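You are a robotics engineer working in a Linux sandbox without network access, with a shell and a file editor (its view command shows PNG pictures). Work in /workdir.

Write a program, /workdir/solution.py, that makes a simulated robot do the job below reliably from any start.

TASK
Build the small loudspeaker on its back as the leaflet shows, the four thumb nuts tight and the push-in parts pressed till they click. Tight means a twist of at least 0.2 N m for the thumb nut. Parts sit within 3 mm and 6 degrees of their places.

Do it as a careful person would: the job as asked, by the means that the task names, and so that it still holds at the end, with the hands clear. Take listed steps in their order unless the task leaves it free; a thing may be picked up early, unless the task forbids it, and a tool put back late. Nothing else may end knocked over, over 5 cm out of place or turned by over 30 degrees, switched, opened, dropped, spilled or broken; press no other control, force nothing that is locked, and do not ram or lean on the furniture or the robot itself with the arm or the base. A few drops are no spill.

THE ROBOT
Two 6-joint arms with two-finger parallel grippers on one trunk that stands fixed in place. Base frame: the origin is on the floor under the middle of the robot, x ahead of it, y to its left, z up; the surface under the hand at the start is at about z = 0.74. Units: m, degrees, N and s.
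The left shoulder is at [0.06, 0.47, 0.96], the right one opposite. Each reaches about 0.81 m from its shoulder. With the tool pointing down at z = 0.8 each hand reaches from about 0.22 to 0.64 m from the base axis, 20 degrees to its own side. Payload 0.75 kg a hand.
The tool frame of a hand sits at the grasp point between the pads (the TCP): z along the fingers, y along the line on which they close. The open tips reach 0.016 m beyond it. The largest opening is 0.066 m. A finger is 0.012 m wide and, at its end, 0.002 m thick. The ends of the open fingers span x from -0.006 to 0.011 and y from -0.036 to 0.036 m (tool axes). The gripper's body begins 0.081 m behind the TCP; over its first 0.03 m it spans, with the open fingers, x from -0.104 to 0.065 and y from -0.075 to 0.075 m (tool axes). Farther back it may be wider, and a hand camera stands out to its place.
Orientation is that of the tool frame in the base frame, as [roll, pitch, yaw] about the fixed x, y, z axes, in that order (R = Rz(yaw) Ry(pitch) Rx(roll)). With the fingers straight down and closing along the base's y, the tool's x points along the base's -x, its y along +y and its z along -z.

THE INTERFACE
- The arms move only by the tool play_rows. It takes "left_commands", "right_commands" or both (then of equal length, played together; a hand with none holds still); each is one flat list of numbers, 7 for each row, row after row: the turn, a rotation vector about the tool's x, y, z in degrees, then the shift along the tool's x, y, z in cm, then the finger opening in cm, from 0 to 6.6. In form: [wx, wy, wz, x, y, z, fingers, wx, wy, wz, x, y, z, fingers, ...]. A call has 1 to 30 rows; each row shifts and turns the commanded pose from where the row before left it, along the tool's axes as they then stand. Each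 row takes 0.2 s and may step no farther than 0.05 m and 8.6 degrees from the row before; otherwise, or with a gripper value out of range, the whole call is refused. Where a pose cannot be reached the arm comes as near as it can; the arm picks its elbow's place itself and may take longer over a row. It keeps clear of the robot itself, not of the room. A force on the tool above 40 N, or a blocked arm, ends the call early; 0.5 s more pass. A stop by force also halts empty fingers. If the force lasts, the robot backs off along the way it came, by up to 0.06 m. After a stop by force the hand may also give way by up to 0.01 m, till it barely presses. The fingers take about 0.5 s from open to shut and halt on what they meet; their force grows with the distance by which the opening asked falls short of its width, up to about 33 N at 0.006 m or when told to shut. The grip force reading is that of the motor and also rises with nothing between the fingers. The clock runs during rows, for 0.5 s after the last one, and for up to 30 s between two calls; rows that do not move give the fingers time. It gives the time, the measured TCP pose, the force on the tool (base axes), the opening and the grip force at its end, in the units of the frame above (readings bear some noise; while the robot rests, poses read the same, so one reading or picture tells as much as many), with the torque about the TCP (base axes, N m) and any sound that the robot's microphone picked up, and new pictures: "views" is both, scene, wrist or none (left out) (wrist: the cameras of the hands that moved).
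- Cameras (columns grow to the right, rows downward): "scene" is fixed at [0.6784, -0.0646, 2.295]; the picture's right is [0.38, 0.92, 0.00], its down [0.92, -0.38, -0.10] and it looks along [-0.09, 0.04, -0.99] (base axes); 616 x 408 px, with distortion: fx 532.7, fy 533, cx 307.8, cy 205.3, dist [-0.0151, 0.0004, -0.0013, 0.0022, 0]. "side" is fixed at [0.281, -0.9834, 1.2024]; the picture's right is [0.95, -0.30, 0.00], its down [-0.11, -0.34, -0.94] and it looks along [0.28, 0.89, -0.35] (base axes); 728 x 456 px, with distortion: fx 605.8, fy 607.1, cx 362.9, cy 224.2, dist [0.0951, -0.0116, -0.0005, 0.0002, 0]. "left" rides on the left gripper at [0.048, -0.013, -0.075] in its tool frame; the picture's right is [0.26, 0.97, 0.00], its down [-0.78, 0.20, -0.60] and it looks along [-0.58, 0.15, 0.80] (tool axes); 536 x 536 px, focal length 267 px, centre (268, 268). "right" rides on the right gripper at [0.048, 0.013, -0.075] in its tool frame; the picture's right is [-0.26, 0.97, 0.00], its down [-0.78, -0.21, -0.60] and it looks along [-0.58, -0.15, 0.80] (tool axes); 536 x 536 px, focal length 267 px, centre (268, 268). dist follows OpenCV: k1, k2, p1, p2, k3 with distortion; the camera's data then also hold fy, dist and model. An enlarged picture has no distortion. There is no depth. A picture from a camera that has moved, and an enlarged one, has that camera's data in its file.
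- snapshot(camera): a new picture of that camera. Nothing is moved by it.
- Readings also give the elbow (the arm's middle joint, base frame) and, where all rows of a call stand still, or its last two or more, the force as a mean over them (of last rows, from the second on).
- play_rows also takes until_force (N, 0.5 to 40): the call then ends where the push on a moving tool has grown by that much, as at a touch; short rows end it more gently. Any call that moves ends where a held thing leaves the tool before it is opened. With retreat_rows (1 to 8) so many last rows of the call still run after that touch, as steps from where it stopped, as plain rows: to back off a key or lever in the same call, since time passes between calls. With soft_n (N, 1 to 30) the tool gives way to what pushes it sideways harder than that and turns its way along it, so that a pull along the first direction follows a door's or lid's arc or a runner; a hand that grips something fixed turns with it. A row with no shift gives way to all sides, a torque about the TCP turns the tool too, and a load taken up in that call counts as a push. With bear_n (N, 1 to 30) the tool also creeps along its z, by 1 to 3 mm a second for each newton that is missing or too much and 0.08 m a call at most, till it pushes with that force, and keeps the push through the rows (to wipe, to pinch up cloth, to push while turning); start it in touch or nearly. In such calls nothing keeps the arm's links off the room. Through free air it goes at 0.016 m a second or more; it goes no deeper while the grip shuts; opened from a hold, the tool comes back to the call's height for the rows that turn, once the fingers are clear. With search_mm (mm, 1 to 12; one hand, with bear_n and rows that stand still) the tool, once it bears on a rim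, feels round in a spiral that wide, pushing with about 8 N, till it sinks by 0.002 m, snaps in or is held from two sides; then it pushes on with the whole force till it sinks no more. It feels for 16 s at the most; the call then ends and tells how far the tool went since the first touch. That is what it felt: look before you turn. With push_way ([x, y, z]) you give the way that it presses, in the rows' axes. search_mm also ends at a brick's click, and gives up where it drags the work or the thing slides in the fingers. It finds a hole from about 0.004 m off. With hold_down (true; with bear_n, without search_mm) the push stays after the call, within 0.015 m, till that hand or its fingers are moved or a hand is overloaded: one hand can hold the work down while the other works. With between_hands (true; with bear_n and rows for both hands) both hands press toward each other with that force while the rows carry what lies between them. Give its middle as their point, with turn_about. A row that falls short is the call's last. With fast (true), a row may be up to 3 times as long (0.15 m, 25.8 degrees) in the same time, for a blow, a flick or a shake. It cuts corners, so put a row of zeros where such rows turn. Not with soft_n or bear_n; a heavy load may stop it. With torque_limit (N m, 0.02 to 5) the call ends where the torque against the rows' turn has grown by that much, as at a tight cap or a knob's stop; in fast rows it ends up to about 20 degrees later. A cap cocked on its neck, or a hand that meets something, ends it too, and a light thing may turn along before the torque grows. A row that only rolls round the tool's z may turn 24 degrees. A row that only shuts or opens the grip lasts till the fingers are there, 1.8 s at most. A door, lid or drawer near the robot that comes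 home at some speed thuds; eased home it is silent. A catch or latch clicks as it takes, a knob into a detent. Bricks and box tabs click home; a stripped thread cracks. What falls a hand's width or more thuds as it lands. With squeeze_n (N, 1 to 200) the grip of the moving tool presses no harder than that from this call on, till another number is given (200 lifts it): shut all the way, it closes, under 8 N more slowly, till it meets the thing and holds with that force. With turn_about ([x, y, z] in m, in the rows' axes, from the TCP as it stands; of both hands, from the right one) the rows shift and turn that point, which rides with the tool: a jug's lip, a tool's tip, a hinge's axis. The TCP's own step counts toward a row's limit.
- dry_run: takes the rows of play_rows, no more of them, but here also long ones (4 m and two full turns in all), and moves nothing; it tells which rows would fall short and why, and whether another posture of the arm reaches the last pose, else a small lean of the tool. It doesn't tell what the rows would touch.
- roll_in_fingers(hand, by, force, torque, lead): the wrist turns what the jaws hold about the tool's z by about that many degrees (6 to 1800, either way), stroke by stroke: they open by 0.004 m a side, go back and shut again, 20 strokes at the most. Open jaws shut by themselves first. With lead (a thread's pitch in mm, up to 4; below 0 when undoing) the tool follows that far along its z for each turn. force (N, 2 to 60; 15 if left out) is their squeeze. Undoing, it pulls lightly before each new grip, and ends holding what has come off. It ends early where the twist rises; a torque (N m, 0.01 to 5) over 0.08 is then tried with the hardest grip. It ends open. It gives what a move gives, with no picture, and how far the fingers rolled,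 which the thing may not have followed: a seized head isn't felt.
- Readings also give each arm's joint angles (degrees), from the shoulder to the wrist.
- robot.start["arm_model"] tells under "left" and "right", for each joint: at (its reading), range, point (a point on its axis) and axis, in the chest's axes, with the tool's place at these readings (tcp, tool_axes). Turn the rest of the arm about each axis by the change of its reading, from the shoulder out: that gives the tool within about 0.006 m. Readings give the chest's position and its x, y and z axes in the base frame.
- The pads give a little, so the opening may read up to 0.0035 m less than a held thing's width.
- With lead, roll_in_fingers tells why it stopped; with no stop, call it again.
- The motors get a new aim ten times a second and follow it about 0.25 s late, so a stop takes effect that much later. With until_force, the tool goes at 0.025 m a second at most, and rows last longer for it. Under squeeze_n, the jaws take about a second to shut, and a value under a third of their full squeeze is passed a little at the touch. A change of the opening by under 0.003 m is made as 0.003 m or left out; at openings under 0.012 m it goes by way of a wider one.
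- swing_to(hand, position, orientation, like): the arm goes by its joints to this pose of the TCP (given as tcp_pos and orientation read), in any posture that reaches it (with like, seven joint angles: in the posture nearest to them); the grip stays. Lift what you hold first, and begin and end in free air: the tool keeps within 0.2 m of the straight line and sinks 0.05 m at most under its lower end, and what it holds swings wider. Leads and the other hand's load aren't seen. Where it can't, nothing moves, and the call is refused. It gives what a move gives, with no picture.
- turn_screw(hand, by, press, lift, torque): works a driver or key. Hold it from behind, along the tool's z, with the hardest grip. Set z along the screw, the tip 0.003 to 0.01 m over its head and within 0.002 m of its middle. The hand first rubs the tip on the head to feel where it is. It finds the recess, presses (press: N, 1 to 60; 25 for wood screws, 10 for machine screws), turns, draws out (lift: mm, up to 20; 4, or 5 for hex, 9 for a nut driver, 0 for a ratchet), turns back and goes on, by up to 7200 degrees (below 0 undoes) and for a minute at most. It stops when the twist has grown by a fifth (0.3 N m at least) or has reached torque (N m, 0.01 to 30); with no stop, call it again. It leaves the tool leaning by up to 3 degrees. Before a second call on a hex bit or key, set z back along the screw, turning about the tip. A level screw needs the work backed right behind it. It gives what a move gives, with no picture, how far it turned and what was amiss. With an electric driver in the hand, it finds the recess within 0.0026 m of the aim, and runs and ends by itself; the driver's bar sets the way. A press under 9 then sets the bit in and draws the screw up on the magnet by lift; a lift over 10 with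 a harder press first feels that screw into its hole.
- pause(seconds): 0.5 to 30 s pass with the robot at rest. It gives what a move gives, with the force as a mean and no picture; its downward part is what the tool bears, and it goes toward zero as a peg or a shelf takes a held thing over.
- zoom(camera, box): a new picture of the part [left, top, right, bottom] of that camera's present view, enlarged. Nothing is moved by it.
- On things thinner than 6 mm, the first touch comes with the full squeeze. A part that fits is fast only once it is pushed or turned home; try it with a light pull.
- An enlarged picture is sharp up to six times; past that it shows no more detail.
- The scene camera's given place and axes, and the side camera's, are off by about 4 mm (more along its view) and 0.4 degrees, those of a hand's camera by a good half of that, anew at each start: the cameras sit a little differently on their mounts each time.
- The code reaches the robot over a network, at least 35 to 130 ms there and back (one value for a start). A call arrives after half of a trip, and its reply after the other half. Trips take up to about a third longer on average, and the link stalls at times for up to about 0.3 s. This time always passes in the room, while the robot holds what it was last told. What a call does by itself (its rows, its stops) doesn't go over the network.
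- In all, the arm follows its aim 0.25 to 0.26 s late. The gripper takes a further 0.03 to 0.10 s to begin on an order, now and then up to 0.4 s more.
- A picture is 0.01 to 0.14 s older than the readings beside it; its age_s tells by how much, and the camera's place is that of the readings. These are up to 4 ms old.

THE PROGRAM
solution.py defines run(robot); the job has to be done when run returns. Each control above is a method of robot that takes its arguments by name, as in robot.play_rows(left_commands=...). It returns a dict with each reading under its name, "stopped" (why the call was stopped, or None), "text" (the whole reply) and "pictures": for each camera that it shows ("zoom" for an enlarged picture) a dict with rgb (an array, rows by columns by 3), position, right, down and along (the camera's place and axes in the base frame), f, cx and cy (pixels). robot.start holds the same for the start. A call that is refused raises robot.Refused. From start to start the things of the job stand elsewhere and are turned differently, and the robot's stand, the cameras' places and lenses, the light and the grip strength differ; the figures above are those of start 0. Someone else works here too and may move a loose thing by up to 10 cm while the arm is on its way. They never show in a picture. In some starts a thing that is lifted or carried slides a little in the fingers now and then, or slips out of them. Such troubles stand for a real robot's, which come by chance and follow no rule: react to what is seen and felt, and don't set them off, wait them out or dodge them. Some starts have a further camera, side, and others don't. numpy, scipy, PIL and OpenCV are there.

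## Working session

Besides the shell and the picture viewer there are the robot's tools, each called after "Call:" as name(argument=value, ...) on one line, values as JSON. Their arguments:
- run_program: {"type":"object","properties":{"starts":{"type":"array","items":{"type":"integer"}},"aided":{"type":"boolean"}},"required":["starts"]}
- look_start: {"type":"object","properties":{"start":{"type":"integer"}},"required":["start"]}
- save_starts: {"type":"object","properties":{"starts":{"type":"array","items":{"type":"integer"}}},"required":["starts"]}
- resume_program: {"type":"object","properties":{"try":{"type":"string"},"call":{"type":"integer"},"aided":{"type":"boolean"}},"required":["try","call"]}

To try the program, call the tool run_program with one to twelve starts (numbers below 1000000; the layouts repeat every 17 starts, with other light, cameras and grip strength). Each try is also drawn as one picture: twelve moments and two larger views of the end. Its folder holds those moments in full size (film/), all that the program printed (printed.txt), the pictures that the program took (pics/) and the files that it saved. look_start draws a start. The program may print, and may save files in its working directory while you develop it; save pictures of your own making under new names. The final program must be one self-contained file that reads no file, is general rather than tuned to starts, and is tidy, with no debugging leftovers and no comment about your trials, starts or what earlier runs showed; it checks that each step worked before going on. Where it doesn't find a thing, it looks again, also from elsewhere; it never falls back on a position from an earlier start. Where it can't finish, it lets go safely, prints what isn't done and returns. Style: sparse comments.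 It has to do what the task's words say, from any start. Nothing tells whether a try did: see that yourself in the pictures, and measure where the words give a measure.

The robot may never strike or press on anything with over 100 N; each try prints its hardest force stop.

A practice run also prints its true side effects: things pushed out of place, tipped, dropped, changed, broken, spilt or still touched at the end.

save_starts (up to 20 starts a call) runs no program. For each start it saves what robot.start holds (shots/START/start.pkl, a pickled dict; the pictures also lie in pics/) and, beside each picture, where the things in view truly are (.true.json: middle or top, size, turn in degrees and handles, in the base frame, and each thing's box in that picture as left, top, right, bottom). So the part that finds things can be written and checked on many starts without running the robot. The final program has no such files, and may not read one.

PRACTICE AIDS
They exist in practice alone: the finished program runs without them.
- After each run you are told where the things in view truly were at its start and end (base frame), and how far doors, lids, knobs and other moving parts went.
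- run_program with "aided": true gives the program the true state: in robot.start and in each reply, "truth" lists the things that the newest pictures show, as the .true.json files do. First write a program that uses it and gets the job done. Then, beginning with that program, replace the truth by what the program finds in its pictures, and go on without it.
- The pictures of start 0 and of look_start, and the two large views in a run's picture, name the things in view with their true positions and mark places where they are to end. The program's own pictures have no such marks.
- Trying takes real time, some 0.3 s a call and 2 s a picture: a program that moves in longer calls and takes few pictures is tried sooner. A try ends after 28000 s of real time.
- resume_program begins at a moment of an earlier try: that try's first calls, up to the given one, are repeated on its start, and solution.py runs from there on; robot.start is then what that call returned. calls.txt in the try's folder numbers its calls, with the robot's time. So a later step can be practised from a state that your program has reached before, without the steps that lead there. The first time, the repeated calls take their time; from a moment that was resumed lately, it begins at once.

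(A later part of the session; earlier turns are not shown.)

```bash
cd /workdir && cat src/j_job.py
```

```text
# ---------------------------------------------------------------- the job

class Job:
    def __init__(self, robot):
        self.robot, self.sounds = robot, []
        self.arms = [Arm(robot, side, self.sounds) for side in HANDS]
        self.bench, self.calibration = Bench(self.arms), Calibration(self.arms)
        self.cabinet = self.anchor = None
        self.surveyed, self.delivered, self.done, self.turned = False, False, 0, 0
        self.upset, self.missed = set(), []  # kinds of part that may have fallen; parts that could not be taken

    @property
    def clicked(self):
        return SEATS[self.done][0] in PUSH_IN and self.sounds[-1:] not in ([], ["pop"])

    def nearest(self, point):
        return min(self.arms, key=lambda arm: arm.radius(point))

    # ------------------------------------------------------------ moving about

    def park(self, arm):
        if not arm.parked:
            inward = -np.sign(arm.shoulder[1])
            T = pose(arm.shoulder + (0, 0.29 * inward, 0.03), turn(EZ * inward * 90 * DEG) @ DOWN)
            self.travel(arm, T, 0)
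            arm.parked = True

    def travel(self, arm, T, above=0.06):
        """Takes the tool over everything in between to a place above T."""
        if T[0, 3] > STAND[0]:
            self.park(self.arms[arm is self.arms[0]])
        cloud = hand_cloud(arm.gap if arm.load else arm.opening)
        if arm.load:
            cloud = np.vstack([cloud, apply(arm.hold, arm.load.cloud)])
        here = arm.pose
        for height in np.arange(0.76, 1.06, 0.012):
            start = arm.drawn_in(shifted(here, EZ * max(0, height - here[2, 3])))
            end = arm.drawn_in(shifted(T, EZ * max(above, height - T[2, 3])))
            qa, qb = inverse(arm.side, start), inverse(arm.side, end)
            steps = int(np.abs((qb - qa) * (1, 1, 1, 0.5, 0.5, 0.5)).max() / (3 * DEG)) + 2
            way = (apply(forward(arm.side, q)[0], cloud) for q in np.linspace(qa, qb, steps))
            if all(X[:, 2].min() > TABLE + 0.03 and self.bench.clearance(np.vstack([X, X - 0.016 * EZ]), [arm.load]) > 0.012
                   for X in way):
                break
        arm.rise(start[2, 3] - here[2, 3] - 0.008)
        arm.swing(end, arm.RISING * (qb[1] < qa[1]))
        self.surveyed = False

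    # ------------------------------------------------------------ looking

    def survey(self, kinds=STOCK):
        """Finds the cabinet and the loose parts from overhead."""
        for arm in self.arms:
            self.park(arm)
        view, bench = overhead_view(self.robot, self.calibration.scene), self.bench
        cv2.imwrite(f"survey_{CALLS[0]}.png", np.uint8(view.rgb[:, :, ::-1]))  #D
        survey, before = Survey(view), bench.parts
        bench.parts = [part for part in before if part.fitted or part is self.cabinet]
        for lost in (arm.lost for arm in self.arms):
            if lost and lost.kind == "baffle" and bench.missing("baffle"):
                bench.parts += survey.find_leaning(lost, before)
        if self.cabinet is None or not self.see_work(view):
            self.find_work(survey)
        phantoms = [a for a, b in itertools.combinations(self.missed, 2) if norm(a.place - b.place) < 0.015]
        for part in bench.parts + [part for part in phantoms if part.round]:
            survey.explain(part)
        for kind in kinds:
            if bench.missing(kind):
                bench.parts += survey.find(kind, bench.missing(kind), STOCK[kind][1], 0.005 * (kind == "baffle"))
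        for kind in self.upset - {"baffle"}:
            if bench.missing(kind):
                bench.parts += survey.find(kind, 1, TIPPED.get(kind, ()))
            if bench.missing(kind):
                bare = self.anchor is self.cabinet
                height, seats = (FIRST_TOUCH["block"], [SEATS[self.done]]) if bare else (FACE, SEATS[self.done:])
                work = [part for part in bench.parts if part.fitted or part is self.cabinet]
                bench.parts += survey.find_on_work(kind, self.cabinet, height * MM, work, seats)
        bench.clutter = survey.clutter()
        bench.unseen = next((part.footprint for part in bench.loose("baffle")), None)
        self.surveyed = True

    def find_work(self, survey):
        """Searches the whole overhead view for the cabinet; where something covers it, it is left where it was."""
        height = RIM * MM * (self.anchor is not self.cabinet)
        kind = self.anchor.kind if self.anchor else "cabinet"
        worth, T = max(survey.candidates(kind, resting(kind, 0, height), 1), key=lambda f: f[0], default=(0, None))
        if self.cabinet is None:
            if worth < 1:
                raise Trouble("the cabinet is not to be seen")
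            self.cabinet = self.anchor = Part(kind, T)
            self.bench.parts = [self.cabinet]
        if worth > 0.6:
            before = self.calibration.work
            self.calibration.work = flat_pose(*T[:2, 3], TABLE + height, bearing(T[:3, 0]))
            self.set_work(self.calibration.work)
            if not self.see_work(survey.view, ((10, 3),), 0.6) and worth < 1:
                self.calibration.work = before
                self.set_work(before)

    def search(self, kind):
        """Looks over the table for a missing part with the hands' cameras."""
        for (reach, lean), arm, angle in itertools.product(((0.48, 25), (0.35, 0)), self.arms, (0, 22, 44, 66)):
            toward = -np.sign(arm.shoulder[1]) * angle * DEG
            p = arm.shoulder + level(toward) * reach
            self.travel(arm, pose((p[0], p[1], TABLE + 0.25), turn(EZ * toward) @ turn(-EY * lean * DEG) @ DOWN), 0)
            view = arm.look()
            middle = view.on_plane(view.size * (0.5, 0.25), TABLE)[0, :2]  # the fingers hide the lower half
            survey = Survey(flattened([view], view.camera[:3, 3], middle + [[-0.19], [0.19]]))
            for part in self.bench.parts:
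                survey.explain(part)
            self.bench.parts += survey.find(kind, 1, STOCK[kind][1])
            if self.bench.loose(kind):
                return
        raise Trouble(f"no loose {kind} is to be seen")

    def search_seat(self, kind, seat):
        """Looks whether a part has stayed in or on its seat."""
        part = Part(kind, self.cabinet.pose @ pose(seat))
        view = self.view_from(self.nearest(part.place), part.place, 0.17)
        self.see_work(view, ((0, 0), (6, 2)))
        T, others = self.cabinet.pose @ pose(seat), self.bench.others(view, part)
        fit = max((view.find(part.shape, shifted(T, EZ * height), spread(4, 4, 3, 5, 5, 5), others)
                   for height in np.arange(0.001, FIRST_TOUCH[kind] * MM - seat[2] + 0.002, 0.006)), key=lambda f: f.quality)
        log("AT SEAT", kind, fit.quality, *mmdeg(offset(fit.pose, T)))  #D
        if fit.quality > 0.62:
            part.pose, part.seat = fit.pose, inv(self.cabinet.pose) @ fit.pose
            if not self.bench.missing(kind):
                self.bench.parts.remove(self.bench.loose(kind)[-1])
            self.bench.parts.append(part)

    def see_work(self, view, doubts=((0, 0), (6, 2), (25, 12)), least=0.5):
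        """Finds the cabinet, or the baffle once that covers it."""
        T = self.calibration.see_work(view, self.anchor.shape, self.bench.others(view, self.anchor), doubts, least)
        if T is not None:
            self.set_work(T)
        return T is not None

    def set_work(self, T):
        self.cabinet.pose = T if self.anchor is self.cabinet else T @ inv(self.anchor.seat)
        for part in self.bench.parts:
            if part.seat is not None:
                part.pose = self.cabinet.pose @ part.seat

    def see_part(self, view, part):
        flat, others = part.kind != "baffle" and part.seat is None, self.bench.others(view, part)
        doubt = spread(6, 6, 1.2, 0.6, 0.6, 5) if flat else spread(6, 6, 6, 5, 5, 5)
        doubt += self.calibration.doubt(view, part.place)
        fit = view.find(part.shape, part.pose, doubt, others)
        start = shifted(fit.pose, EZ * 0.006)  # the baffle may lie on its rest
        for _ in range(4):
            if part.kind == "baffle" and fit.quality < 0.78:
                again = view.fit(part.shape, part.pose, doubt, others, start, 16)
                fit, start = max(fit, again, key=lambda f: f.quality), again.pose
                log("POLISHED", again.quality)  #D
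        if fit.quality > 0.5:
            part.pose = fit.pose
        return fit.quality > 0.5

    def see_load(self, view):
        """Finds where the held part sits in the fingers; it may have slid or swivelled since it was taken."""
        arm, part = view.arm, view.arm.load
        part.pose = expected = arm.pose @ arm.taken
        pads, axes = apply(arm.pose, PAD), arm.pose[:3, :3]
        A, others = carry(part.place - pads) @ both(axes), self.bench.others(view, part)
        fit = view.find(part.shape, expected, A @ spread(1.2, 0.5, 1, 1, 1.5, 1) @ A.T, others, 0.5)
        for swivel in (0, 10, -10, 22, -22):
            if fit.quality < (0.5 if swivel else 0.75):
                guess = pose(pads, turn(axes[:, 1] * swivel * DEG)) @ shifted(expected, -pads)
                slid = view.find(part.shape, guess, A @ spread(4, 0.8, 4, 3, 8, 3) @ A.T, others)
                if slid.quality * min(1, 1.1 * slid.count / (fit.count + 1)) > max(fit.quality + 0.12, 0.55):
                    fit, arm.taken = slid, inv(arm.pose) @ slid.pose
                    log("SLID", *mmdeg(offset(fit.pose, expected)))  #D
        if fit.quality > 0.45:
            arm.hold = inv(arm.pose) @ fit.pose
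            log("hold", part.kind, (arm.hold[:3, 3] * 1000).round(1), arm.hold[:3, 2])  #D
        if fit.quality <= 0.45: log("LOAD NOT SEEN")  #D
        part.pose = arm.pose @ arm.hold

    def calibrate(self, arm):
        """Looks at the cabinet from a few sides, which tells the errors of the arm's joints."""
        toward = bearing(self.cabinet.place - arm.shoulder)
        reach = min(0.5, arm.radius(self.cabinet.place) - 0.06)
        views, seen = [], 0
        for back, aside, spin, tilt in ((0.04, 0, 0, 0), (0, 0.13, -60, 12), (0, -0.13, 60, 12), (0.1, 0, 20, -12)):
            p = arm.shoulder + level(toward) * (reach - back) + level(toward + 90 * DEG) * aside
            R = turn(EZ * (toward + spin * DEG)) @ turn(EY * tilt * DEG) @ DOWN
            self.travel(arm, pose((p[0], p[1], TABLE + 0.21), R), 0)
            views.append(arm.look())
            seen += self.see_work(views[-1], ((0, 0), (6, 2)), 0.6)
        if seen < 2:
            raise Trouble(f"the {arm.side} hand's camera does not find the cabinet")
        self.calibration.see_fingers(views)

    def view_from(self, arm, point, height):
        toward = bearing(point - arm.shoulder)
        p = point - level(toward) * (height - 0.15)
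        self.travel(arm, pose((p[0], p[1], TABLE + height), turn(EZ * toward) @ DOWN), 0)
        return arm.look()

    # ------------------------------------------------------------ handling

    def take(self, part, grasp):
        arm, grip = grasp.arm, grasp.grip
        arm.set_fingers(grip.opening)
        aimed = part.pose @ grasp.taking
        height = max(0.04, apply(part.pose, part.cloud)[:, 2].max() - aimed[2, 3] + 0.035)
        self.travel(arm, aimed, height + 0.025)
        arm.descend(arm.drawn_in(shifted(aimed, EZ * height)), 0.005)
        view = arm.look()
        self.missed.append(part)
        if not (self.see_work(view) if part is self.cabinet else self.see_part(view, part)):
            raise Trouble(f"the {part.kind} is not where it was")
        T = part.pose @ grasp.taking
        for _ in range(3):
            miss = arm.descend(T)
            if norm(miss[:2]) < (0.0015 if part.kind == "nut" else 0.002) and abs(miss[2]) < 0.002:
                break
        arm.set_fingers(0, grip.squeeze)
        log("GRIP", part.kind, "gap", arm.gap * 1000, "width", grip.width * 1000)  #D
        if not -0.008 < arm.gap - grip.width < 0.004:
            raise Trouble(f"the fingers did not close on the {part.kind}")
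        self.missed.pop()
        slip = inv(T) @ arm.pose
        arm.hold = arm.taken = inv(grasp.tool @ pose(slip[:3, 3] * (1, 0, 1), slip[:3, :3]))
        arm.load, arm.grasp, arm.origin, arm.snags, part.seat = part, grasp, part.pose, 0, None
        for other in self.arms:
            other.lost = None

    def lift(self, arm):
        arm.unstretch()
        arm.rise(0.03)
        self.see_load(arm.look())

    def let_go(self, arm):
        part, arm.load = arm.load, None
        part.pose = arm.pose @ arm.hold
        arm.set_fingers(arm.grasp.grip.opening)
        arm.rise(max(0.02, apply(part.pose, part.cloud)[:, 2].max() - arm.pose[2, 3] + 0.025))

    def put_down(self, arm, rest):
        part, self.delivered = arm.load, False
        self.travel(arm, rest @ inv(arm.hold))
        self.see_load(arm.look())
        T = rest @ inv(arm.hold)
        if arm.strain(T) == np.inf:
            T = arm.drawn_in(rest @ arm.grasp.tool)
        arm.descend(shifted(T, EZ * 0.012), 0.008)
        for _ in range(2):
            if arm.pose[2, 3] - T[2, 3] > 0.002:
                arm.lower(arm.pose[2, 3] - T[2, 3], 0.011 * arm.radius(T[:3, 3]) ** 2)
        self.let_go(arm)
        part.pose = pose((*part.place[:2], rest[2, 3]), rest[:3, :3])

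    def make_room(self, area, site, spared=None):
        """Takes the loose parts out of an area; tells whether there were any."""
        bench = self.bench
        parts = [part for part in bench.in_the_way(area) if part is not spared]
        bench.reserved.append(area)
        for part in parts:
            seats = [np.array(seat) * MM for kind, seat in SEATS if kind == part.kind]
            if part in bench.in_the_way(area):
                self.relay(part, site, {arm for seat in seats for arm in bench.fitters(part.kind, site, seat)})
        bench.reserved.pop()
        return bool(parts)

    def relay(self, part, site, fitters):
        """Sets a part down where it is easier to fit to the cabinet at its site."""
        for _ in range(3):
            plan = self.bench.relay(part, fitters)
            if plan is None:
                raise Trouble(f"no hand can get at the {part.kind}")
            grasp, rest = plan
            if part.kind != "baffle" or not self.make_room(Part(part.kind, rest).footprint, site, part):
                break
        log("RELAY", part.kind, grasp.arm.side, "tilt", grasp.tilt / DEG, "pen", grasp.grip.penalty, part.place, rest[:3, 3], rest[:3, 2])  #D
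        self.take(part, grasp)
        self.lift(grasp.arm)
        self.put_down(grasp.arm, rest)
        part.visited.append(part.place)

    def clear_hands(self):
        """Sets back whatever a hand still holds, and lifts the hands."""
        for arm in self.arms:
            if arm.load and (arm.load is self.cabinet or arm.load.seat is not None or arm.snags > 1):
                self.let_go(arm)
            elif arm.load:
                arm.snags += 1
< truncated lines 290-315 >
...ouble("the cabinet is not where it was")

    def move_cabinet(self):
        """Draws the cabinet over the table to where both hands reach it."""
        cabinet, bench = self.cabinet, self.bench
        for hauls in range(6):
            site = bench.site(cabinet, 0.3 + 0.5 * hauls)
            miss = offset(site, cabinet.pose)
            log("CABINET miss", miss[:3] * 1000, miss[5] / DEG)  #D
            if norm(miss[:2]) < 0.006 and abs(miss[5]) < 3 * DEG:
                return
            self.make_room(bench.swept(cabinet, site), site)
            plan = bench.haul(cabinet, shifted(site, EX * 0.008 * (abs(miss[5]) > 20 * DEG)))
            if plan is None:
                break
            log("HAUL", plan[0].arm.side, plan[0].grip.point, plan[0].tilt / DEG, len(plan[1]))  #D
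            self.haul(*plan)
            truth_of(self, "cabinet")  #D
        raise Trouble("the cabinet could not be drawn within reach")

    def fetch(self, kind, seat):
        """Takes up a part so that it can be seated; gives the arm and the part's pose in the cabinet."""
        bench = self.bench
        fitters = bench.fitters(kind, self.cabinet.pose, seat)
        for _ in range(8):
            part = min(bench.loose(kind), key=lambda p: (p.seat is None, bench.work_left(p.place, p.pose[:3, 2], fitters)))
            grasp = bench.direct(part, self.cabinet.pose, seat)
            if grasp is not None:
                log("INSTALL", kind, grasp.arm.side, part.place)  #D
                self.take(part, grasp)
                self.lift(grasp.arm)
                return grasp.arm, bench.seat_for(part, grasp, self.cabinet.pose, seat)[1]
            self.relay(part, self.cabinet.pose, fitters)
        raise Trouble(f"the {kind} could not be brought within reach")

    # ------------------------------------------------------------ fitting

    def see_miss(self, arm, S):
        """Looks how far the load is off a pose in the cabinet's frame."""
        view = arm.look()
        self.see_load(view)
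        if arm.load.kind == "baffle":
            self.see_work(view, ((0, 0), (3, 1)), 0.6)
        elif not self.see_work(view):
            raise Trouble("the cabinet is not where it was")
        miss = offset(arm.pose @ arm.hold, self.cabinet.pose @ S)
        log("MISS", arm.load.kind, *mmdeg(miss))  #D
        truth_of(self, arm.load.kind, arm.load.place)  #D
        return miss

    def align(self, arm, S):
        """Holds the load just above its seat, lined up by the hand's camera."""
        gap = 0.008 if arm.weight else 0.005
        hover = shifted(S, EZ * (FIRST_TOUCH[arm.load.kind] * MM + gap - S[2, 3]))
        self.travel(arm, self.cabinet.pose @ hover @ inv(arm.hold), 0.04)
        self.delivered = True
        for k in range(7):
            miss = self.see_miss(arm, hover)
            if k == 6 or k and norm(miss[:2]) < 0.0006 + 0.00015 * k and 0.001 - gap < miss[2] < 0.008:
                return
            arm.descend(self.cabinet.pose @ hover @ inv(arm.hold), learning=1 / (1 + 0.5 * k))

    def height_of_load(self, arm, S):
        return (inv(self.cabinet.pose @ S) @ arm.pose @ arm.hold)[2, 3]

    def feed(self, arm, S, height, limit, coax=True):
        """Lowers the load to a height over its seat, wiggling it if it stays above the limit."""
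        kind = arm.load.kind
        arm.lower(self.height_of_load(arm, S) - height, 0.004)
        log("FED", kind, self.height_of_load(arm, S) * 1000, "limit", limit * 1000)  #D
        for size in (0.003, 0.0055) * coax:
            if self.height_of_load(arm, S) > limit:
                arm.lower(0, 0.002)
                arm.wiggle(size, TWIST.get(kind, 0) * DEG)
                log("WIGGLED", kind, self.height_of_load(arm, S) * 1000)  #D
        if self.height_of_load(arm, S) > limit and arm.load.round:
            arm.bear(20, 2, search_mm=3)
            log("SEARCHED", kind, self.height_of_load(arm, S) * 1000)  #D
        return self.height_of_load(arm, S) < limit

    def enter(self, arm, S, coax=True):
        """Brings the load past the rim of its seat."""
        rim = FIRST_TOUCH[arm.load.kind] * MM - S[2, 3]
        self.align(arm, S)
        if self.feed(arm, S, rim - 0.002, max(rim - 0.0035, 0.0015), coax):
            arm.load.seat = S
        return arm.load.seat is not None

    def withdraw(self, arm):
        log("AGAIN")  #D
        arm.load.seat = None
        arm.rise(0.025)
        self.calibration.loosen(1.5, 0.5)

    def lay_in(self, arm, S):
        """Lowers a part into its place; the baffle, once it is on the studs, sinks the last bit by itself."""
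        part, leeway = arm.load, 0.006 * (arm.load.kind == "baffle")
        for k in range(5):
            if self.enter(arm, S, k > 1 or part.kind != "block"):  # wiggling may tip a block in the fingers
                self.feed(arm, S, 0, 0.002 + leeway / 2)
                miss = self.see_miss(arm, S)
                if miss[2] < 0.0013 + leeway + 0.0005 * k and norm(miss[3:5]) < 1.2 * part.slant:
                    return self.let_go(arm)
            self.withdraw(arm)
        raise Trouble(f"the {part.kind} does not go down into its place")

    def push_in(self, arm, S):
        if not any(self.enter(arm, S) or self.withdraw(arm) for _ in range(3)):
            raise Trouble(f"the {arm.load.kind} does not go into its place")
        arm.lower(self.height_of_load(arm, S) - 0.004, 0.004)
        log("SUNK", self.height_of_load(arm, S) * 1000)  #D
        for force in (14, 28):
            if not self.clicked:
                arm.bear(force, 12)
                log("PRESSED", force, self.height_of_load(arm, S) * 1000)  #D
        self.let_go(arm)

    def hover_over(self, arm, T, height):
        """Brings the empty hand above a tool pose in the cabinet's frame and looks where the cabinet is."""
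        self.travel(arm, self.cabinet.pose @ T, height + 0.02)
        arm.descend(shifted(self.cabinet.pose @ T, EZ * height), 0.005)
        if not self.see_work(arm.look()):
            raise Trouble("the cabinet is not where it was")
        arm.descend(self.cabinet.pose @ T)

    def press_on_top(self, arm, part, angle):
        """Presses a part home with the fingertips."""
        top, opening = np.array(PUSH_IN[part.kind]) * MM
        self.calibration.loosen(1.5, 0.5)
        arm.set_fingers(opening)
        T = arm.upright_at(apply(part.pose, EZ * top) + EZ * (TIP[2] + 0.006), angle, TIP[0])
        self.hover_over(arm, inv(self.cabinet.pose) @ T, 0.02)
        arm.bear(30, 16)
        log("TOP PRESSED", (arm.pose[2, 3] - T[2, 3] + 0.006) * 1000)  #D
        arm.rise(0.03)

    def start_nut(self, arm, S):
        """Sets a nut on its stud and starts it with one stroke of the wrist."""
        for _ in range(4):
            self.align(arm, S)
            arm.lower(self.height_of_load(arm, S) - 0.006, 0.002)
            log("FED nut", self.height_of_load(arm, S) * 1000)  #D
            arm.load.seat, about = S, np.clip(arm.hold[0, 3], -0.007, 0.007)
            arm.roll(STROKE, 22.5, arm.aim(arm.pose, 0.3 * arm.ROLLING), about, squeeze_n=20)
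            arm.play((arm.aim(arm.pose, arm.ROLLING), 0.03))
            if norm(self.see_miss(arm, S)[:2]) < 0.0038:
                arm.load, self.turned = None, 2 * STROKE
                return
            arm.roll(-STROKE - 8, 22.5, about=about)
            self.withdraw(arm)
        raise Trouble("the nut does not go onto its stud")

    def regrip(self, arm, point, angle, bias):
        """Rolls the open hand back round a nut and centres it there; gives the correction that this took."""
        arm.opening = 0.04
        for swing in (0, 60, 0, 60, 0):
            start = shifted(arm.aim(arm.upright_at(point, arm.wrist_angle), arm.ROLLING), bias)
            arm.roll(angle + swing, 22.5, start)
            error = point - arm.pose[:3, 3]
            log("err", error * 1000, "bias", bias * 1000)  #D
            bias = np.clip(bias + error * (0.5, 0.5, 0.4), -0.012, (0.012, 0.012, 0.01))
            if not swing and norm(error[:2]) < 0.003 and abs(error[2]) < 0.0045:
                break
        arm.opening = 0
        return bias

    def tighten(self, arm, seat):
        """Runs a nut down stroke by stroke, the last ones slowly, till it has resisted twice."""
        bias, resisted = np.zeros(3), False
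        for _ in range(20):
            point = apply(self.cabinet.pose, seat + EZ * (0.0198 + 0.0008 * max(0, THREAD - self.turned) / 360))
            slow = resisted or self.turned > FREE_RUN
            span, step, squeeze, limit = (70, 5, 200, 0.25) if slow else (STROKE, 22.5, 15, 0.2)
            bias = self.regrip(arm, point, -span, bias)
            stopped = arm.roll(span, step, squeeze_n=squeeze, torque_limit=limit)
            went = arm.wrist_angle + span
            log("STROKE", self.turned, went, stopped, arm.twist, arm.gap * 1000)  #D
            if arm.gap < 0.02:
                raise Trouble("the fingers lost the nut")
            self.turned += went
            if stopped:
                arm.set_fingers(0.04)
                if resisted and went < 45:
                    return arm.rise(0.035)
                arm.swing(shifted(arm.upright_at(point, arm.wrist_angle), bias), arm.ROLLING)
            resisted = stopped
        raise Trouble("the nut does not come tight")

    def check_seated(self, arm, part, S):
        """Takes a click as proof that a part sits in its place, or else looks."""
        view, part.pose, part.seat = arm.look(), self.cabinet.pose @ S, S
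        if part.kind == "baffle":
            self.anchor, self.calibration.work, part.fitted = part, self.calibration.work @ S, True
            self.cabinet.shape = SHAPES["covered"]
        self.calibration.loosen(1.5, 0.5)
        self.see_work(view)
        T, others = self.cabinet.pose @ S, self.bench.others(view, part)
        if part.kind == "block":  # perched on the tray's rim, it looks nearly the same
            fit = view.fit(part.shape, T, spread(1.3, 1.3, 0.5, 0.7, 0.7, 2), others)
            log("FLAT", fit.quality)  #D
            if fit.quality < 0.74:
                fit = view.fit(part.shape, T, spread(2, 2, 2, 6, 6, 2), others)
            log_fit(view, part.shape, T, fit, others)  #D
        else:
            fit = view.find(part.shape, T, spread(1, 1, 2, 2, 2, 2), others)
            if fit.quality < 0.6:
                fit = max(fit, view.find(part.shape, T, spread(4, 4, 5, 6, 6, 6), others), key=lambda f: f.quality)
        miss, leeway = part.miss(fit.pose, T), 2 if part.kind == "nut" else 1
        log("SEATED", part.kind, fit.quality, *mmdeg(miss), self.sounds)  #D
        truth_of(self, part.kind, part.place); truth_of(self, "cabinet")  #D
        sits = (fit.quality > 0.5 / leeway and norm(miss[:2]) < 0.004 and miss[2] < 0.0018 * leeway
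                and norm(miss[3:5]) < part.slant)
        if not (sits or self.clicked):
            raise Trouble(f"the {part.kind} does not sit in its place")
        if part.kind in PUSH_IN and not self.clicked:
            print(f"The {part.kind} sits in its place, but was not heard to click.")
        part.fitted = True

    def locate(self, kind, seat):
        """Makes sure that a part for this seat is known; one that has clicked is in the seat."""
        bench = self.bench
        if self.clicked:
            bench.parts = [part for part in bench.parts if part.kind != kind or part.fitted or part.seat is None]
            bench.parts.append(Part(kind, self.cabinet.pose @ pose(seat), pose(seat)))
        if bench.missing(kind) and not self.surveyed:
            self.survey()
        if (self.delivered or bench.missing(kind)) and not any(part.seat is not None for part in bench.loose(kind)):
            self.search_seat(kind, seat)
        if not bench.loose(kind) and kind not in self.upset:
            self.upset.add(kind)
            self.survey()
        if not bench.loose(kind):
            self.search(kind)

    def install(self, kind, seat):
        if self.anchor.kind == kind:
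            return
        self.locate(kind, seat)
        if kind == "baffle" and cramped(self.cabinet):
            self.move_cabinet()
        part = next((p for p in self.bench.loose(kind) if p.begun(seat)), None)
        if part is not None:
            arm, S = self.nearest(part.place), pose(seat)
            if kind == "nut":
                arm.set_fingers(0.04)
                self.hover_over(arm, inv(self.cabinet.pose) @ arm.upright_at(part.place + EZ * 0.022, 0), 0.03)
            elif self.clicked:
                self.view_from(arm, part.place, 0.17)
        else:
            arm, S = self.fetch(kind, seat)
            part = arm.load
            (self.start_nut if kind == "nut" else self.push_in if kind in PUSH_IN else self.lay_in)(arm, S)
        if kind == "nut":
            self.tighten(arm, seat)
        for angle in (0, 60, -60):
            if kind in PUSH_IN and not self.clicked:
                self.press_on_top(arm, part, angle)
                log("TOP CLICK" if self.clicked else "NO CLICK")  #D
        self.check_seated(arm, part, S)

    # ------------------------------------------------------------ the whole

    def persist(self, step, *args, tries=6):
        """Does a step; after a mishap it frees the hands, looks afresh and does it again."""
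        for attempt in range(tries):
            try:
                if attempt:
                    self.clear_hands()
                    self.survey()
                return step(*args)
            except (Trouble, self.robot.Refused) as trouble:
                log("TROUBLE", trouble, traceback.format_exc().splitlines()[-9:-2])  #D
                self.bench.reserved, reason = [], trouble
                self.upset |= {arm.lost.kind for arm in self.arms if arm.lost} - {"cabinet"}
        raise Trouble(reason)

    def prepare(self):
        self.persist(self.survey, ())
        for arm in self.arms:
            self.persist(self.calibrate, arm)
        self.persist(self.survey)
        checkpoint(self, "surveyed")  #D
        self.persist(self.move_cabinet)

    def assemble(self):
        for kind, seat in SEATS[self.done:]:
            checkpoint(self, kind)  #D
            self.sounds.clear()
            self.persist(self.install, kind, np.array(seat) * MM)
            self.done, self.delivered, self.missed = self.done + 1, False, []
            self.upset.discard(kind)

    def leave(self):
        for _ in range(3):
            try:
                self.clear_hands()
                for arm in self.arms:
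                    self.park(arm)
                return
            except (Trouble, self.robot.Refused) as trouble:
                print(f"Trouble in clearing the hands: {trouble}")


def run(robot):
    job = Job(robot)
    try:
        job.prepare()
        job.assemble()
    except Trouble as trouble:
        print(f"Not done ({trouble}): " + ", ".join(kind for kind, _ in SEATS[job.done:]))
    job.leave()
```

```bash
cd /workdir && cat src/h_survey.py
```

```text
# ---------------------------------------------------------------- finding the parts

AREA = np.array([[0.17, -0.76], [0.95, 0.72]])
# Largest first: how many there are of each part, and by which angles it may lie tipped.
STOCK = {"baffle": (1, [0]), "woofer": (1, [0]), "board": (1, [0]), "vent": (2, [85, 0]), "tweeter": (1, [0]),
         "block": (2, [0]), "nut": (4, [0]), "knob": (1, [0])}
TIPPED = {"nut": [90], "knob": [88]}
LEAST_WORTH = {"block": 1.12, "vent": 1.1, "nut": 0.85}
GLARES, SHADES = (0, (90, 110, 70), (100, 145, 190)), (0, (-85, -60, 0))


def flattened(tiles, eye, area):
    """Views from one place, joined into one that looks straight down, 1 mm to a pixel."""
    size = np.round((area[1] - area[0])[::-1] / MM).astype(int)
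    centre = (area[1] - eye[:2])[::-1] / MM
    view = View({"rgb": np.zeros((*size[::-1], 3)), "f": (eye[2] - TABLE) / MM, "cx": centre[0], "cy": centre[1]},
                pose(eye, np.array([-EY, -EX, -EZ]).T))
    ground = view.on_plane(np.indices(size).T.reshape(-1, 2), TABLE)
    total, weight = np.zeros_like(view.rgb), np.full(view.rgb.shape[:2], 1e-6, np.float32)
    for tile in tiles:
        at = np.float32(tile.project(ground)[0]).reshape(*weight.shape, 2)
        share = np.clip(np.minimum(at, tile.size - 1 - at).min(2), 0, 12)
        total += cv2.remap(tile.rgb, at, None, cv2.INTER_LINEAR) * share[..., None]
        weight += share
    view.rgb = total / weight[..., None]
    return view


def overhead_view(robot, correction):
    """The whole table, from enlarged pictures of the scene camera."""
    whole = View(robot.start["pictures"]["scene"])
    eye = whole.camera[:3, 3] + correction[:3]
    ground = np.array([(x, y, TABLE) for x in np.linspace(*AREA[:, 0], 60) for y in np.linspace(*AREA[:, 1], 110)])
    uv = whole.project(ground)[0]
    low, high = np.maximum(uv.min(0) - 4, 0).astype(int), np.minimum(uv.max(0) + 4, whole.size).astype(int)
    magnify = norm(eye - ground.mean(0)) / whole.f / (1.15 * MM)
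    cuts = [np.linspace(a, b, int(np.ceil((b - a) * magnify / n)) + 1) for a, b, n in zip(low, high, whole.size)]
    tiles = []
    for (left, right), (top, bottom) in itertools.product(*(zip(c, c[1:]) for c in cuts)):
        if ((uv > (left, top)) & (uv < (right, bottom))).all(1).mean() > 0.002:
            box = np.clip([left - 4, top - 4, right + 4, bottom + 4], 0, np.tile(whole.size, 2)).astype(int)
            picture = robot.zoom(camera="scene", box=box.tolist())["pictures"]["zoom"]
            tiles.append(View(picture, nudged(camera_pose(picture), correction)))
    return flattened(tiles, eye, AREA)


def resting(kind, tilt, height=0.0):
    """The pose of a part that rests with its middle above the origin, tipped by this angle."""
    T = pose(R=turn(EY * tilt * DEG))
    X = apply(T, CLOUDS[kind])
    return shifted(T, np.r_[-(X.min(0) + X.max(0))[:2] / 2, TABLE + height - X[:, 2].min()])


def settled(T, supports):
    """The baffle's pose where it comes down flat or leaning on the table and on these points."""
    flat = flat_pose(*T[:2, 3], TABLE, bearing(T[:3, 0]))
    half, X = CLOUDS["baffle"][:, :2].max(0), apply(inv(flat), supports)
    X = np.vstack([X[(np.abs(X[:, :2]) < half).all(1)], np.c_[CORNERS * half, np.zeros(4)]])
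    a, b, c = linprog(EZ, -np.c_[X[:, :2], np.ones(len(X))], -X[:, 2], bounds=(None, None)).x
    return flat @ pose(EZ * c, turn_onto(EZ, np.array([-a, -b, 1])))


def tones(ratio):
    """Lightness and two hues of colours that are given as multiples of the table's."""
    mix = np.float32([[0.33, 0.33, 0.33], [2.2, -2.2, 0], [0.7, 0.7, -1.4]])
    return np.log(np.clip(ratio, 0.12, None), dtype=np.float32) @ mix.T


class Survey:
    """Finds parts in a flattened view by matching their likenesses, then their edges."""

    def __init__(self, view):
        self.view = view
        small = np.log(view.rgb[::4, ::4] + 4)
        middle = small[small.shape[0] // 4:, small.shape[1] // 8:-small.shape[1] // 8]
        middle = middle[middle[..., 0] > middle[..., 2] + 0.25]
        wood = np.median(middle - middle.mean(1, keepdims=True), axis=0)
        woody = np.linalg.norm(small - small.mean(2, keepdims=True) - wood, axis=2) < 0.16
        woody = np.float32(woody & (small.mean(2) > np.median(middle.mean(1)) - 0.5))[..., None]
        ground = sum(w * cv2.GaussianBlur(np.dstack([small * woody, woody]), (0, 0), s) for s, w in ((7, 1), (35, 0.02)))
        ground = cv2.resize(np.exp(ground[..., :3] / (ground[..., 3:] + 1e-9)), tuple(view.size))
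        self.tones = tones((view.rgb + 4) / ground)
        self.woody = cv2.resize(woody, tuple(view.size))
        self.maps = {cell: cv2.blur(self.tones, (cell, cell))[::cell, ::cell] for cell in (1, 2, 4)}
        self.explained = np.zeros(view.rgb.shape[:2], np.uint8)

    def pixels(self, kind, T):
        return outline_of(self.view.project(apply(T, CLOUDS[kind]))[0])

    def match(self, kind, T, reach, count=1):
        """Slides a part's likeness by up to reach (rows, columns); gives the best (score, pose) pairs."""
        uv = self.pixels(kind, T)
        cell = 4 if np.ptp(uv, axis=0).max() > 200 else 2 if kind not in ("nut", "knob") else 1
        low, high = ((uv.min(0) - 6) // cell).astype(int), ((uv.max(0) + 6) // cell).astype(int) + 2
        grid = np.indices(high - low).T
        colour = self.view.render((grid + low).reshape(-1, 2) * cell, [(SHAPES[kind], T)])[1]
        margin = np.array(reach[::-1]) // cell
        frame = np.float32([[1, 0, margin[0] - low[0]], [0, 1, margin[1] - low[1]]])
        patch = cv2.warpAffine(self.maps[cell], frame, tuple(high - low + 2 * margin), flags=cv2.INTER_NEAREST)
        power = cv2.matchTemplate(patch ** 2, np.ones((*grid.shape[:2], 3), np.float32), cv2.TM_CCORR)
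        brass, score = np.linalg.norm(colour - BRASS, axis=1, keepdims=True) < 20, 0
        for glare in (0,) if kind != "nut" else GLARES if T[2, 2] > 0.9 else SHADES:
            likeness = cv2.GaussianBlur(tones((colour + brass * glare) / WOOD).reshape(*grid.shape[:2], 3), (0, 0), 0.6)
            own = (likeness ** 2).sum()
            cross = cv2.matchTemplate(patch, likeness, cv2.TM_CCORR)
            score = np.maximum(score, cross / np.sqrt((power + 0.1 * own) * own / 1.1))
        nearness = (self.view.camera[2, 3] - apply(T, CLOUDS[kind].mean(0))[2]) / self.view.f
        found = []
        for _ in range(count):
            _, best, _, at = cv2.minMaxLoc(score)
            du, dv = (at - margin) * cell * nearness
            found.append((best, shifted(T, (-dv, -du, 0))))
            cv2.circle(score, at, int(max(high - low) * 0.5), 0, -1)
        return found

    def plausible(self, kind, T):
        """Whether a part would lie here on bare table, clear of what has been found already."""
        body, ring = np.zeros((2, *self.explained.shape), np.uint8)
        corners = np.int32(self.pixels(kind, T))
        cv2.polylines(ring, [corners], True, 1, 50)
        cv2.fillConvexPoly(body, corners, 1)
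        ring = (ring > body) & (self.explained == 0)
        return body.any() and ring.any() and self.explained[body > 0].mean() < 0.45 and self.woody[ring].mean() > 0.45

    def candidates(self, kind, rest, count):
        span = 0 if abs(rest[2, 2]) > 0.99 and not SHAPES[kind].boxes else 180 if kind == "block" else 360
        step = 10 if kind in ("cabinet", "baffle") else 20
        (width, height), found, tried, places = self.view.size, [], [], []
        strips = self.view.on_plane([(width * k / 6, height / 2) for k in (1, 3, 5)], TABLE)
        for (x, y, _), yaw in itertools.product(strips, range(0, span + (not span), step)):
            T = flat_pose(x, y, 0, yaw * DEG) @ rest
            found += self.match(kind, T, (height // 2 - 24, width // 6 + 12), 2 * count + (2 if span else 8))
        for score, T in sorted(found, key=lambda f: -f[0]):
            place = T @ inv(rest)
            if score > 0.3 and len(places) < 2 * count + 2 and all(norm(place[:3, 3] - p) > 0.025 for p in tried):
                tried.append(place[:3, 3])
                if self.plausible(kind, T):
                    places.append(place)
        return [self.refine(kind, place, rest, span) for place in places]

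    def refine(self, kind, place, rest, span):
        """The best pose near a place, with its worth; a part's two ends are told apart here."""
        results = []
        for flip in (0, 180) if span == 360 else (0,):
            score, T = max((self.match(kind, place @ flat_pose(0, 0, 0, (flip + a) * DEG) @ rest, (16, 16))[0]
                            for a in ((-10, -5, 0, 5, 10) if span else (0,))), key=lambda f: f[0])
            cov = spread(4, 4, 4, 3, 3, 3) if kind == "baffle" else spread(3, 3, 0.3, 0.2, 0.2, 4)
            fit = self.view.fit(SHAPES[kind], T, cov, reach=8 if SHAPES[kind].boxes else 4)
            results.append((score + 0.5 * fit.quality, fit.pose))
        log("cand", kind, results[0][1][:2, 3], [np.round(r[0], 2) for r in results])  #D
        return max(results, key=lambda r: r[0])

    def explain(self, part):
        cv2.fillConvexPoly(self.explained, np.int32(self.pixels(part.kind, part.pose)), 1)

    def find(self, kind, count, tilts, height=0.0):
        found = [pair for tilt in tilts for pair in self.candidates(kind, resting(kind, tilt, height), count)]
        parts = []
        for worth, T in sorted(found, key=lambda f: -f[0]):
            if worth > LEAST_WORTH.get(kind, 1.0) and len(parts) < count and self.plausible(kind, T):
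                parts.append(Part(kind, T))
                self.explain(parts[-1])
                log("found", kind, T[:3, 3], T[:3, 2], round(worth, 2))  #D
        return parts

    def find_leaning(self, lost, parts):
        """Finds the baffle near where it fell, among the parts that lay there before."""
        supports = np.vstack([apply(p.pose, p.cloud) for p in parts if p.kind != "baffle"])
        steps, guesses = np.linspace(-0.1, 0.1, 6), []
        for x, y, yaw in itertools.product(steps, steps, range(-30, 31, 10)):
            guesses += self.match("baffle", settled(lost.pose @ flat_pose(x, y, 0, yaw * DEG), supports), (24, 24))
        others = [(p.shape, p.pose) for p in parts if p.kind == "cabinet"]
        fit = max((self.view.fit(lost.shape, T, spread(8, 8, 10, 7, 7, 5), others, reach=16)
                   for _, T in sorted(guesses, key=lambda g: -g[0])[:10]), key=lambda f: f.quality)
        log("LEANING", fit.quality, fit.pose[:3, 3], fit.pose[:3, 2])  #D
        return [Part("baffle", fit.pose)] * (fit.quality > 0.55)

    def find_on_work(self, kind, cabinet, height, parts, seats):
        """Finds a part that has fallen onto the cabinet or into it, apart from these seats."""
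        shape, others, starts = SHAPES[kind], [(p.shape, p.pose) for p in parts], []
        for tilt in STOCK[kind][1] + TIPPED.get(kind, []):
            rest = resting(kind, tilt, height - TABLE)
            yaws = range(0, 360 if tilt or shape.boxes else 1, 20)
            for x, y, yaw in itertools.product(np.linspace(-0.1, 0.1, 5), (-0.05, 0, 0.05), yaws):
                starts.append(self.view.coarse(shape, cabinet.pose @ flat_pose(x, y, 0, yaw * DEG) @ rest, others, 36))
        fits = [self.view.fit(shape, T, spread(3, 3, 3, 4, 4, 8), others) for T, _ in sorted(starts, key=lambda s: -s[1])[:15]]
        for fit in sorted(fits, key=lambda f: -f.quality):
            part = Part(kind, fit.pose)
            part.seat, middle = inv(cabinet.pose) @ fit.pose, apply(fit.pose, part.cloud.mean(0))
            free = all(norm((middle - p.place)[:2]) > 0.02 for p in parts if p.kind not in ("cabinet", "baffle"))
            log("ON WORK", kind, fit.quality, fit.count, part.seat[:3, 3], part.seat[2, 2], free)  #D
            if fit.quality > 0.74 and free and all(norm(part.seat[:2, 3] / MM - seat[:2]) > 8 for _, seat in seats):
                return [part]
        return []

    def clutter(self):
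        """Points on the table that show edges of other things."""
        smooth = cv2.GaussianBlur(self.tones[..., 0], (0, 0), 1.5)
        known = cv2.dilate(self.explained, cv2.getStructuringElement(cv2.MORPH_ELLIPSE, (41, 41)))
        _, labels, stats, _ = cv2.connectedComponentsWithStats(np.uint8((np.hypot(*np.gradient(smooth)) > 0.025) > known))
        edges = (labels > 0) & (stats[labels, cv2.CC_STAT_AREA] > 120)
        return self.view.on_plane(np.argwhere(edges[::2, ::2])[:, ::-1] * 2, TABLE)[:, :2]
```

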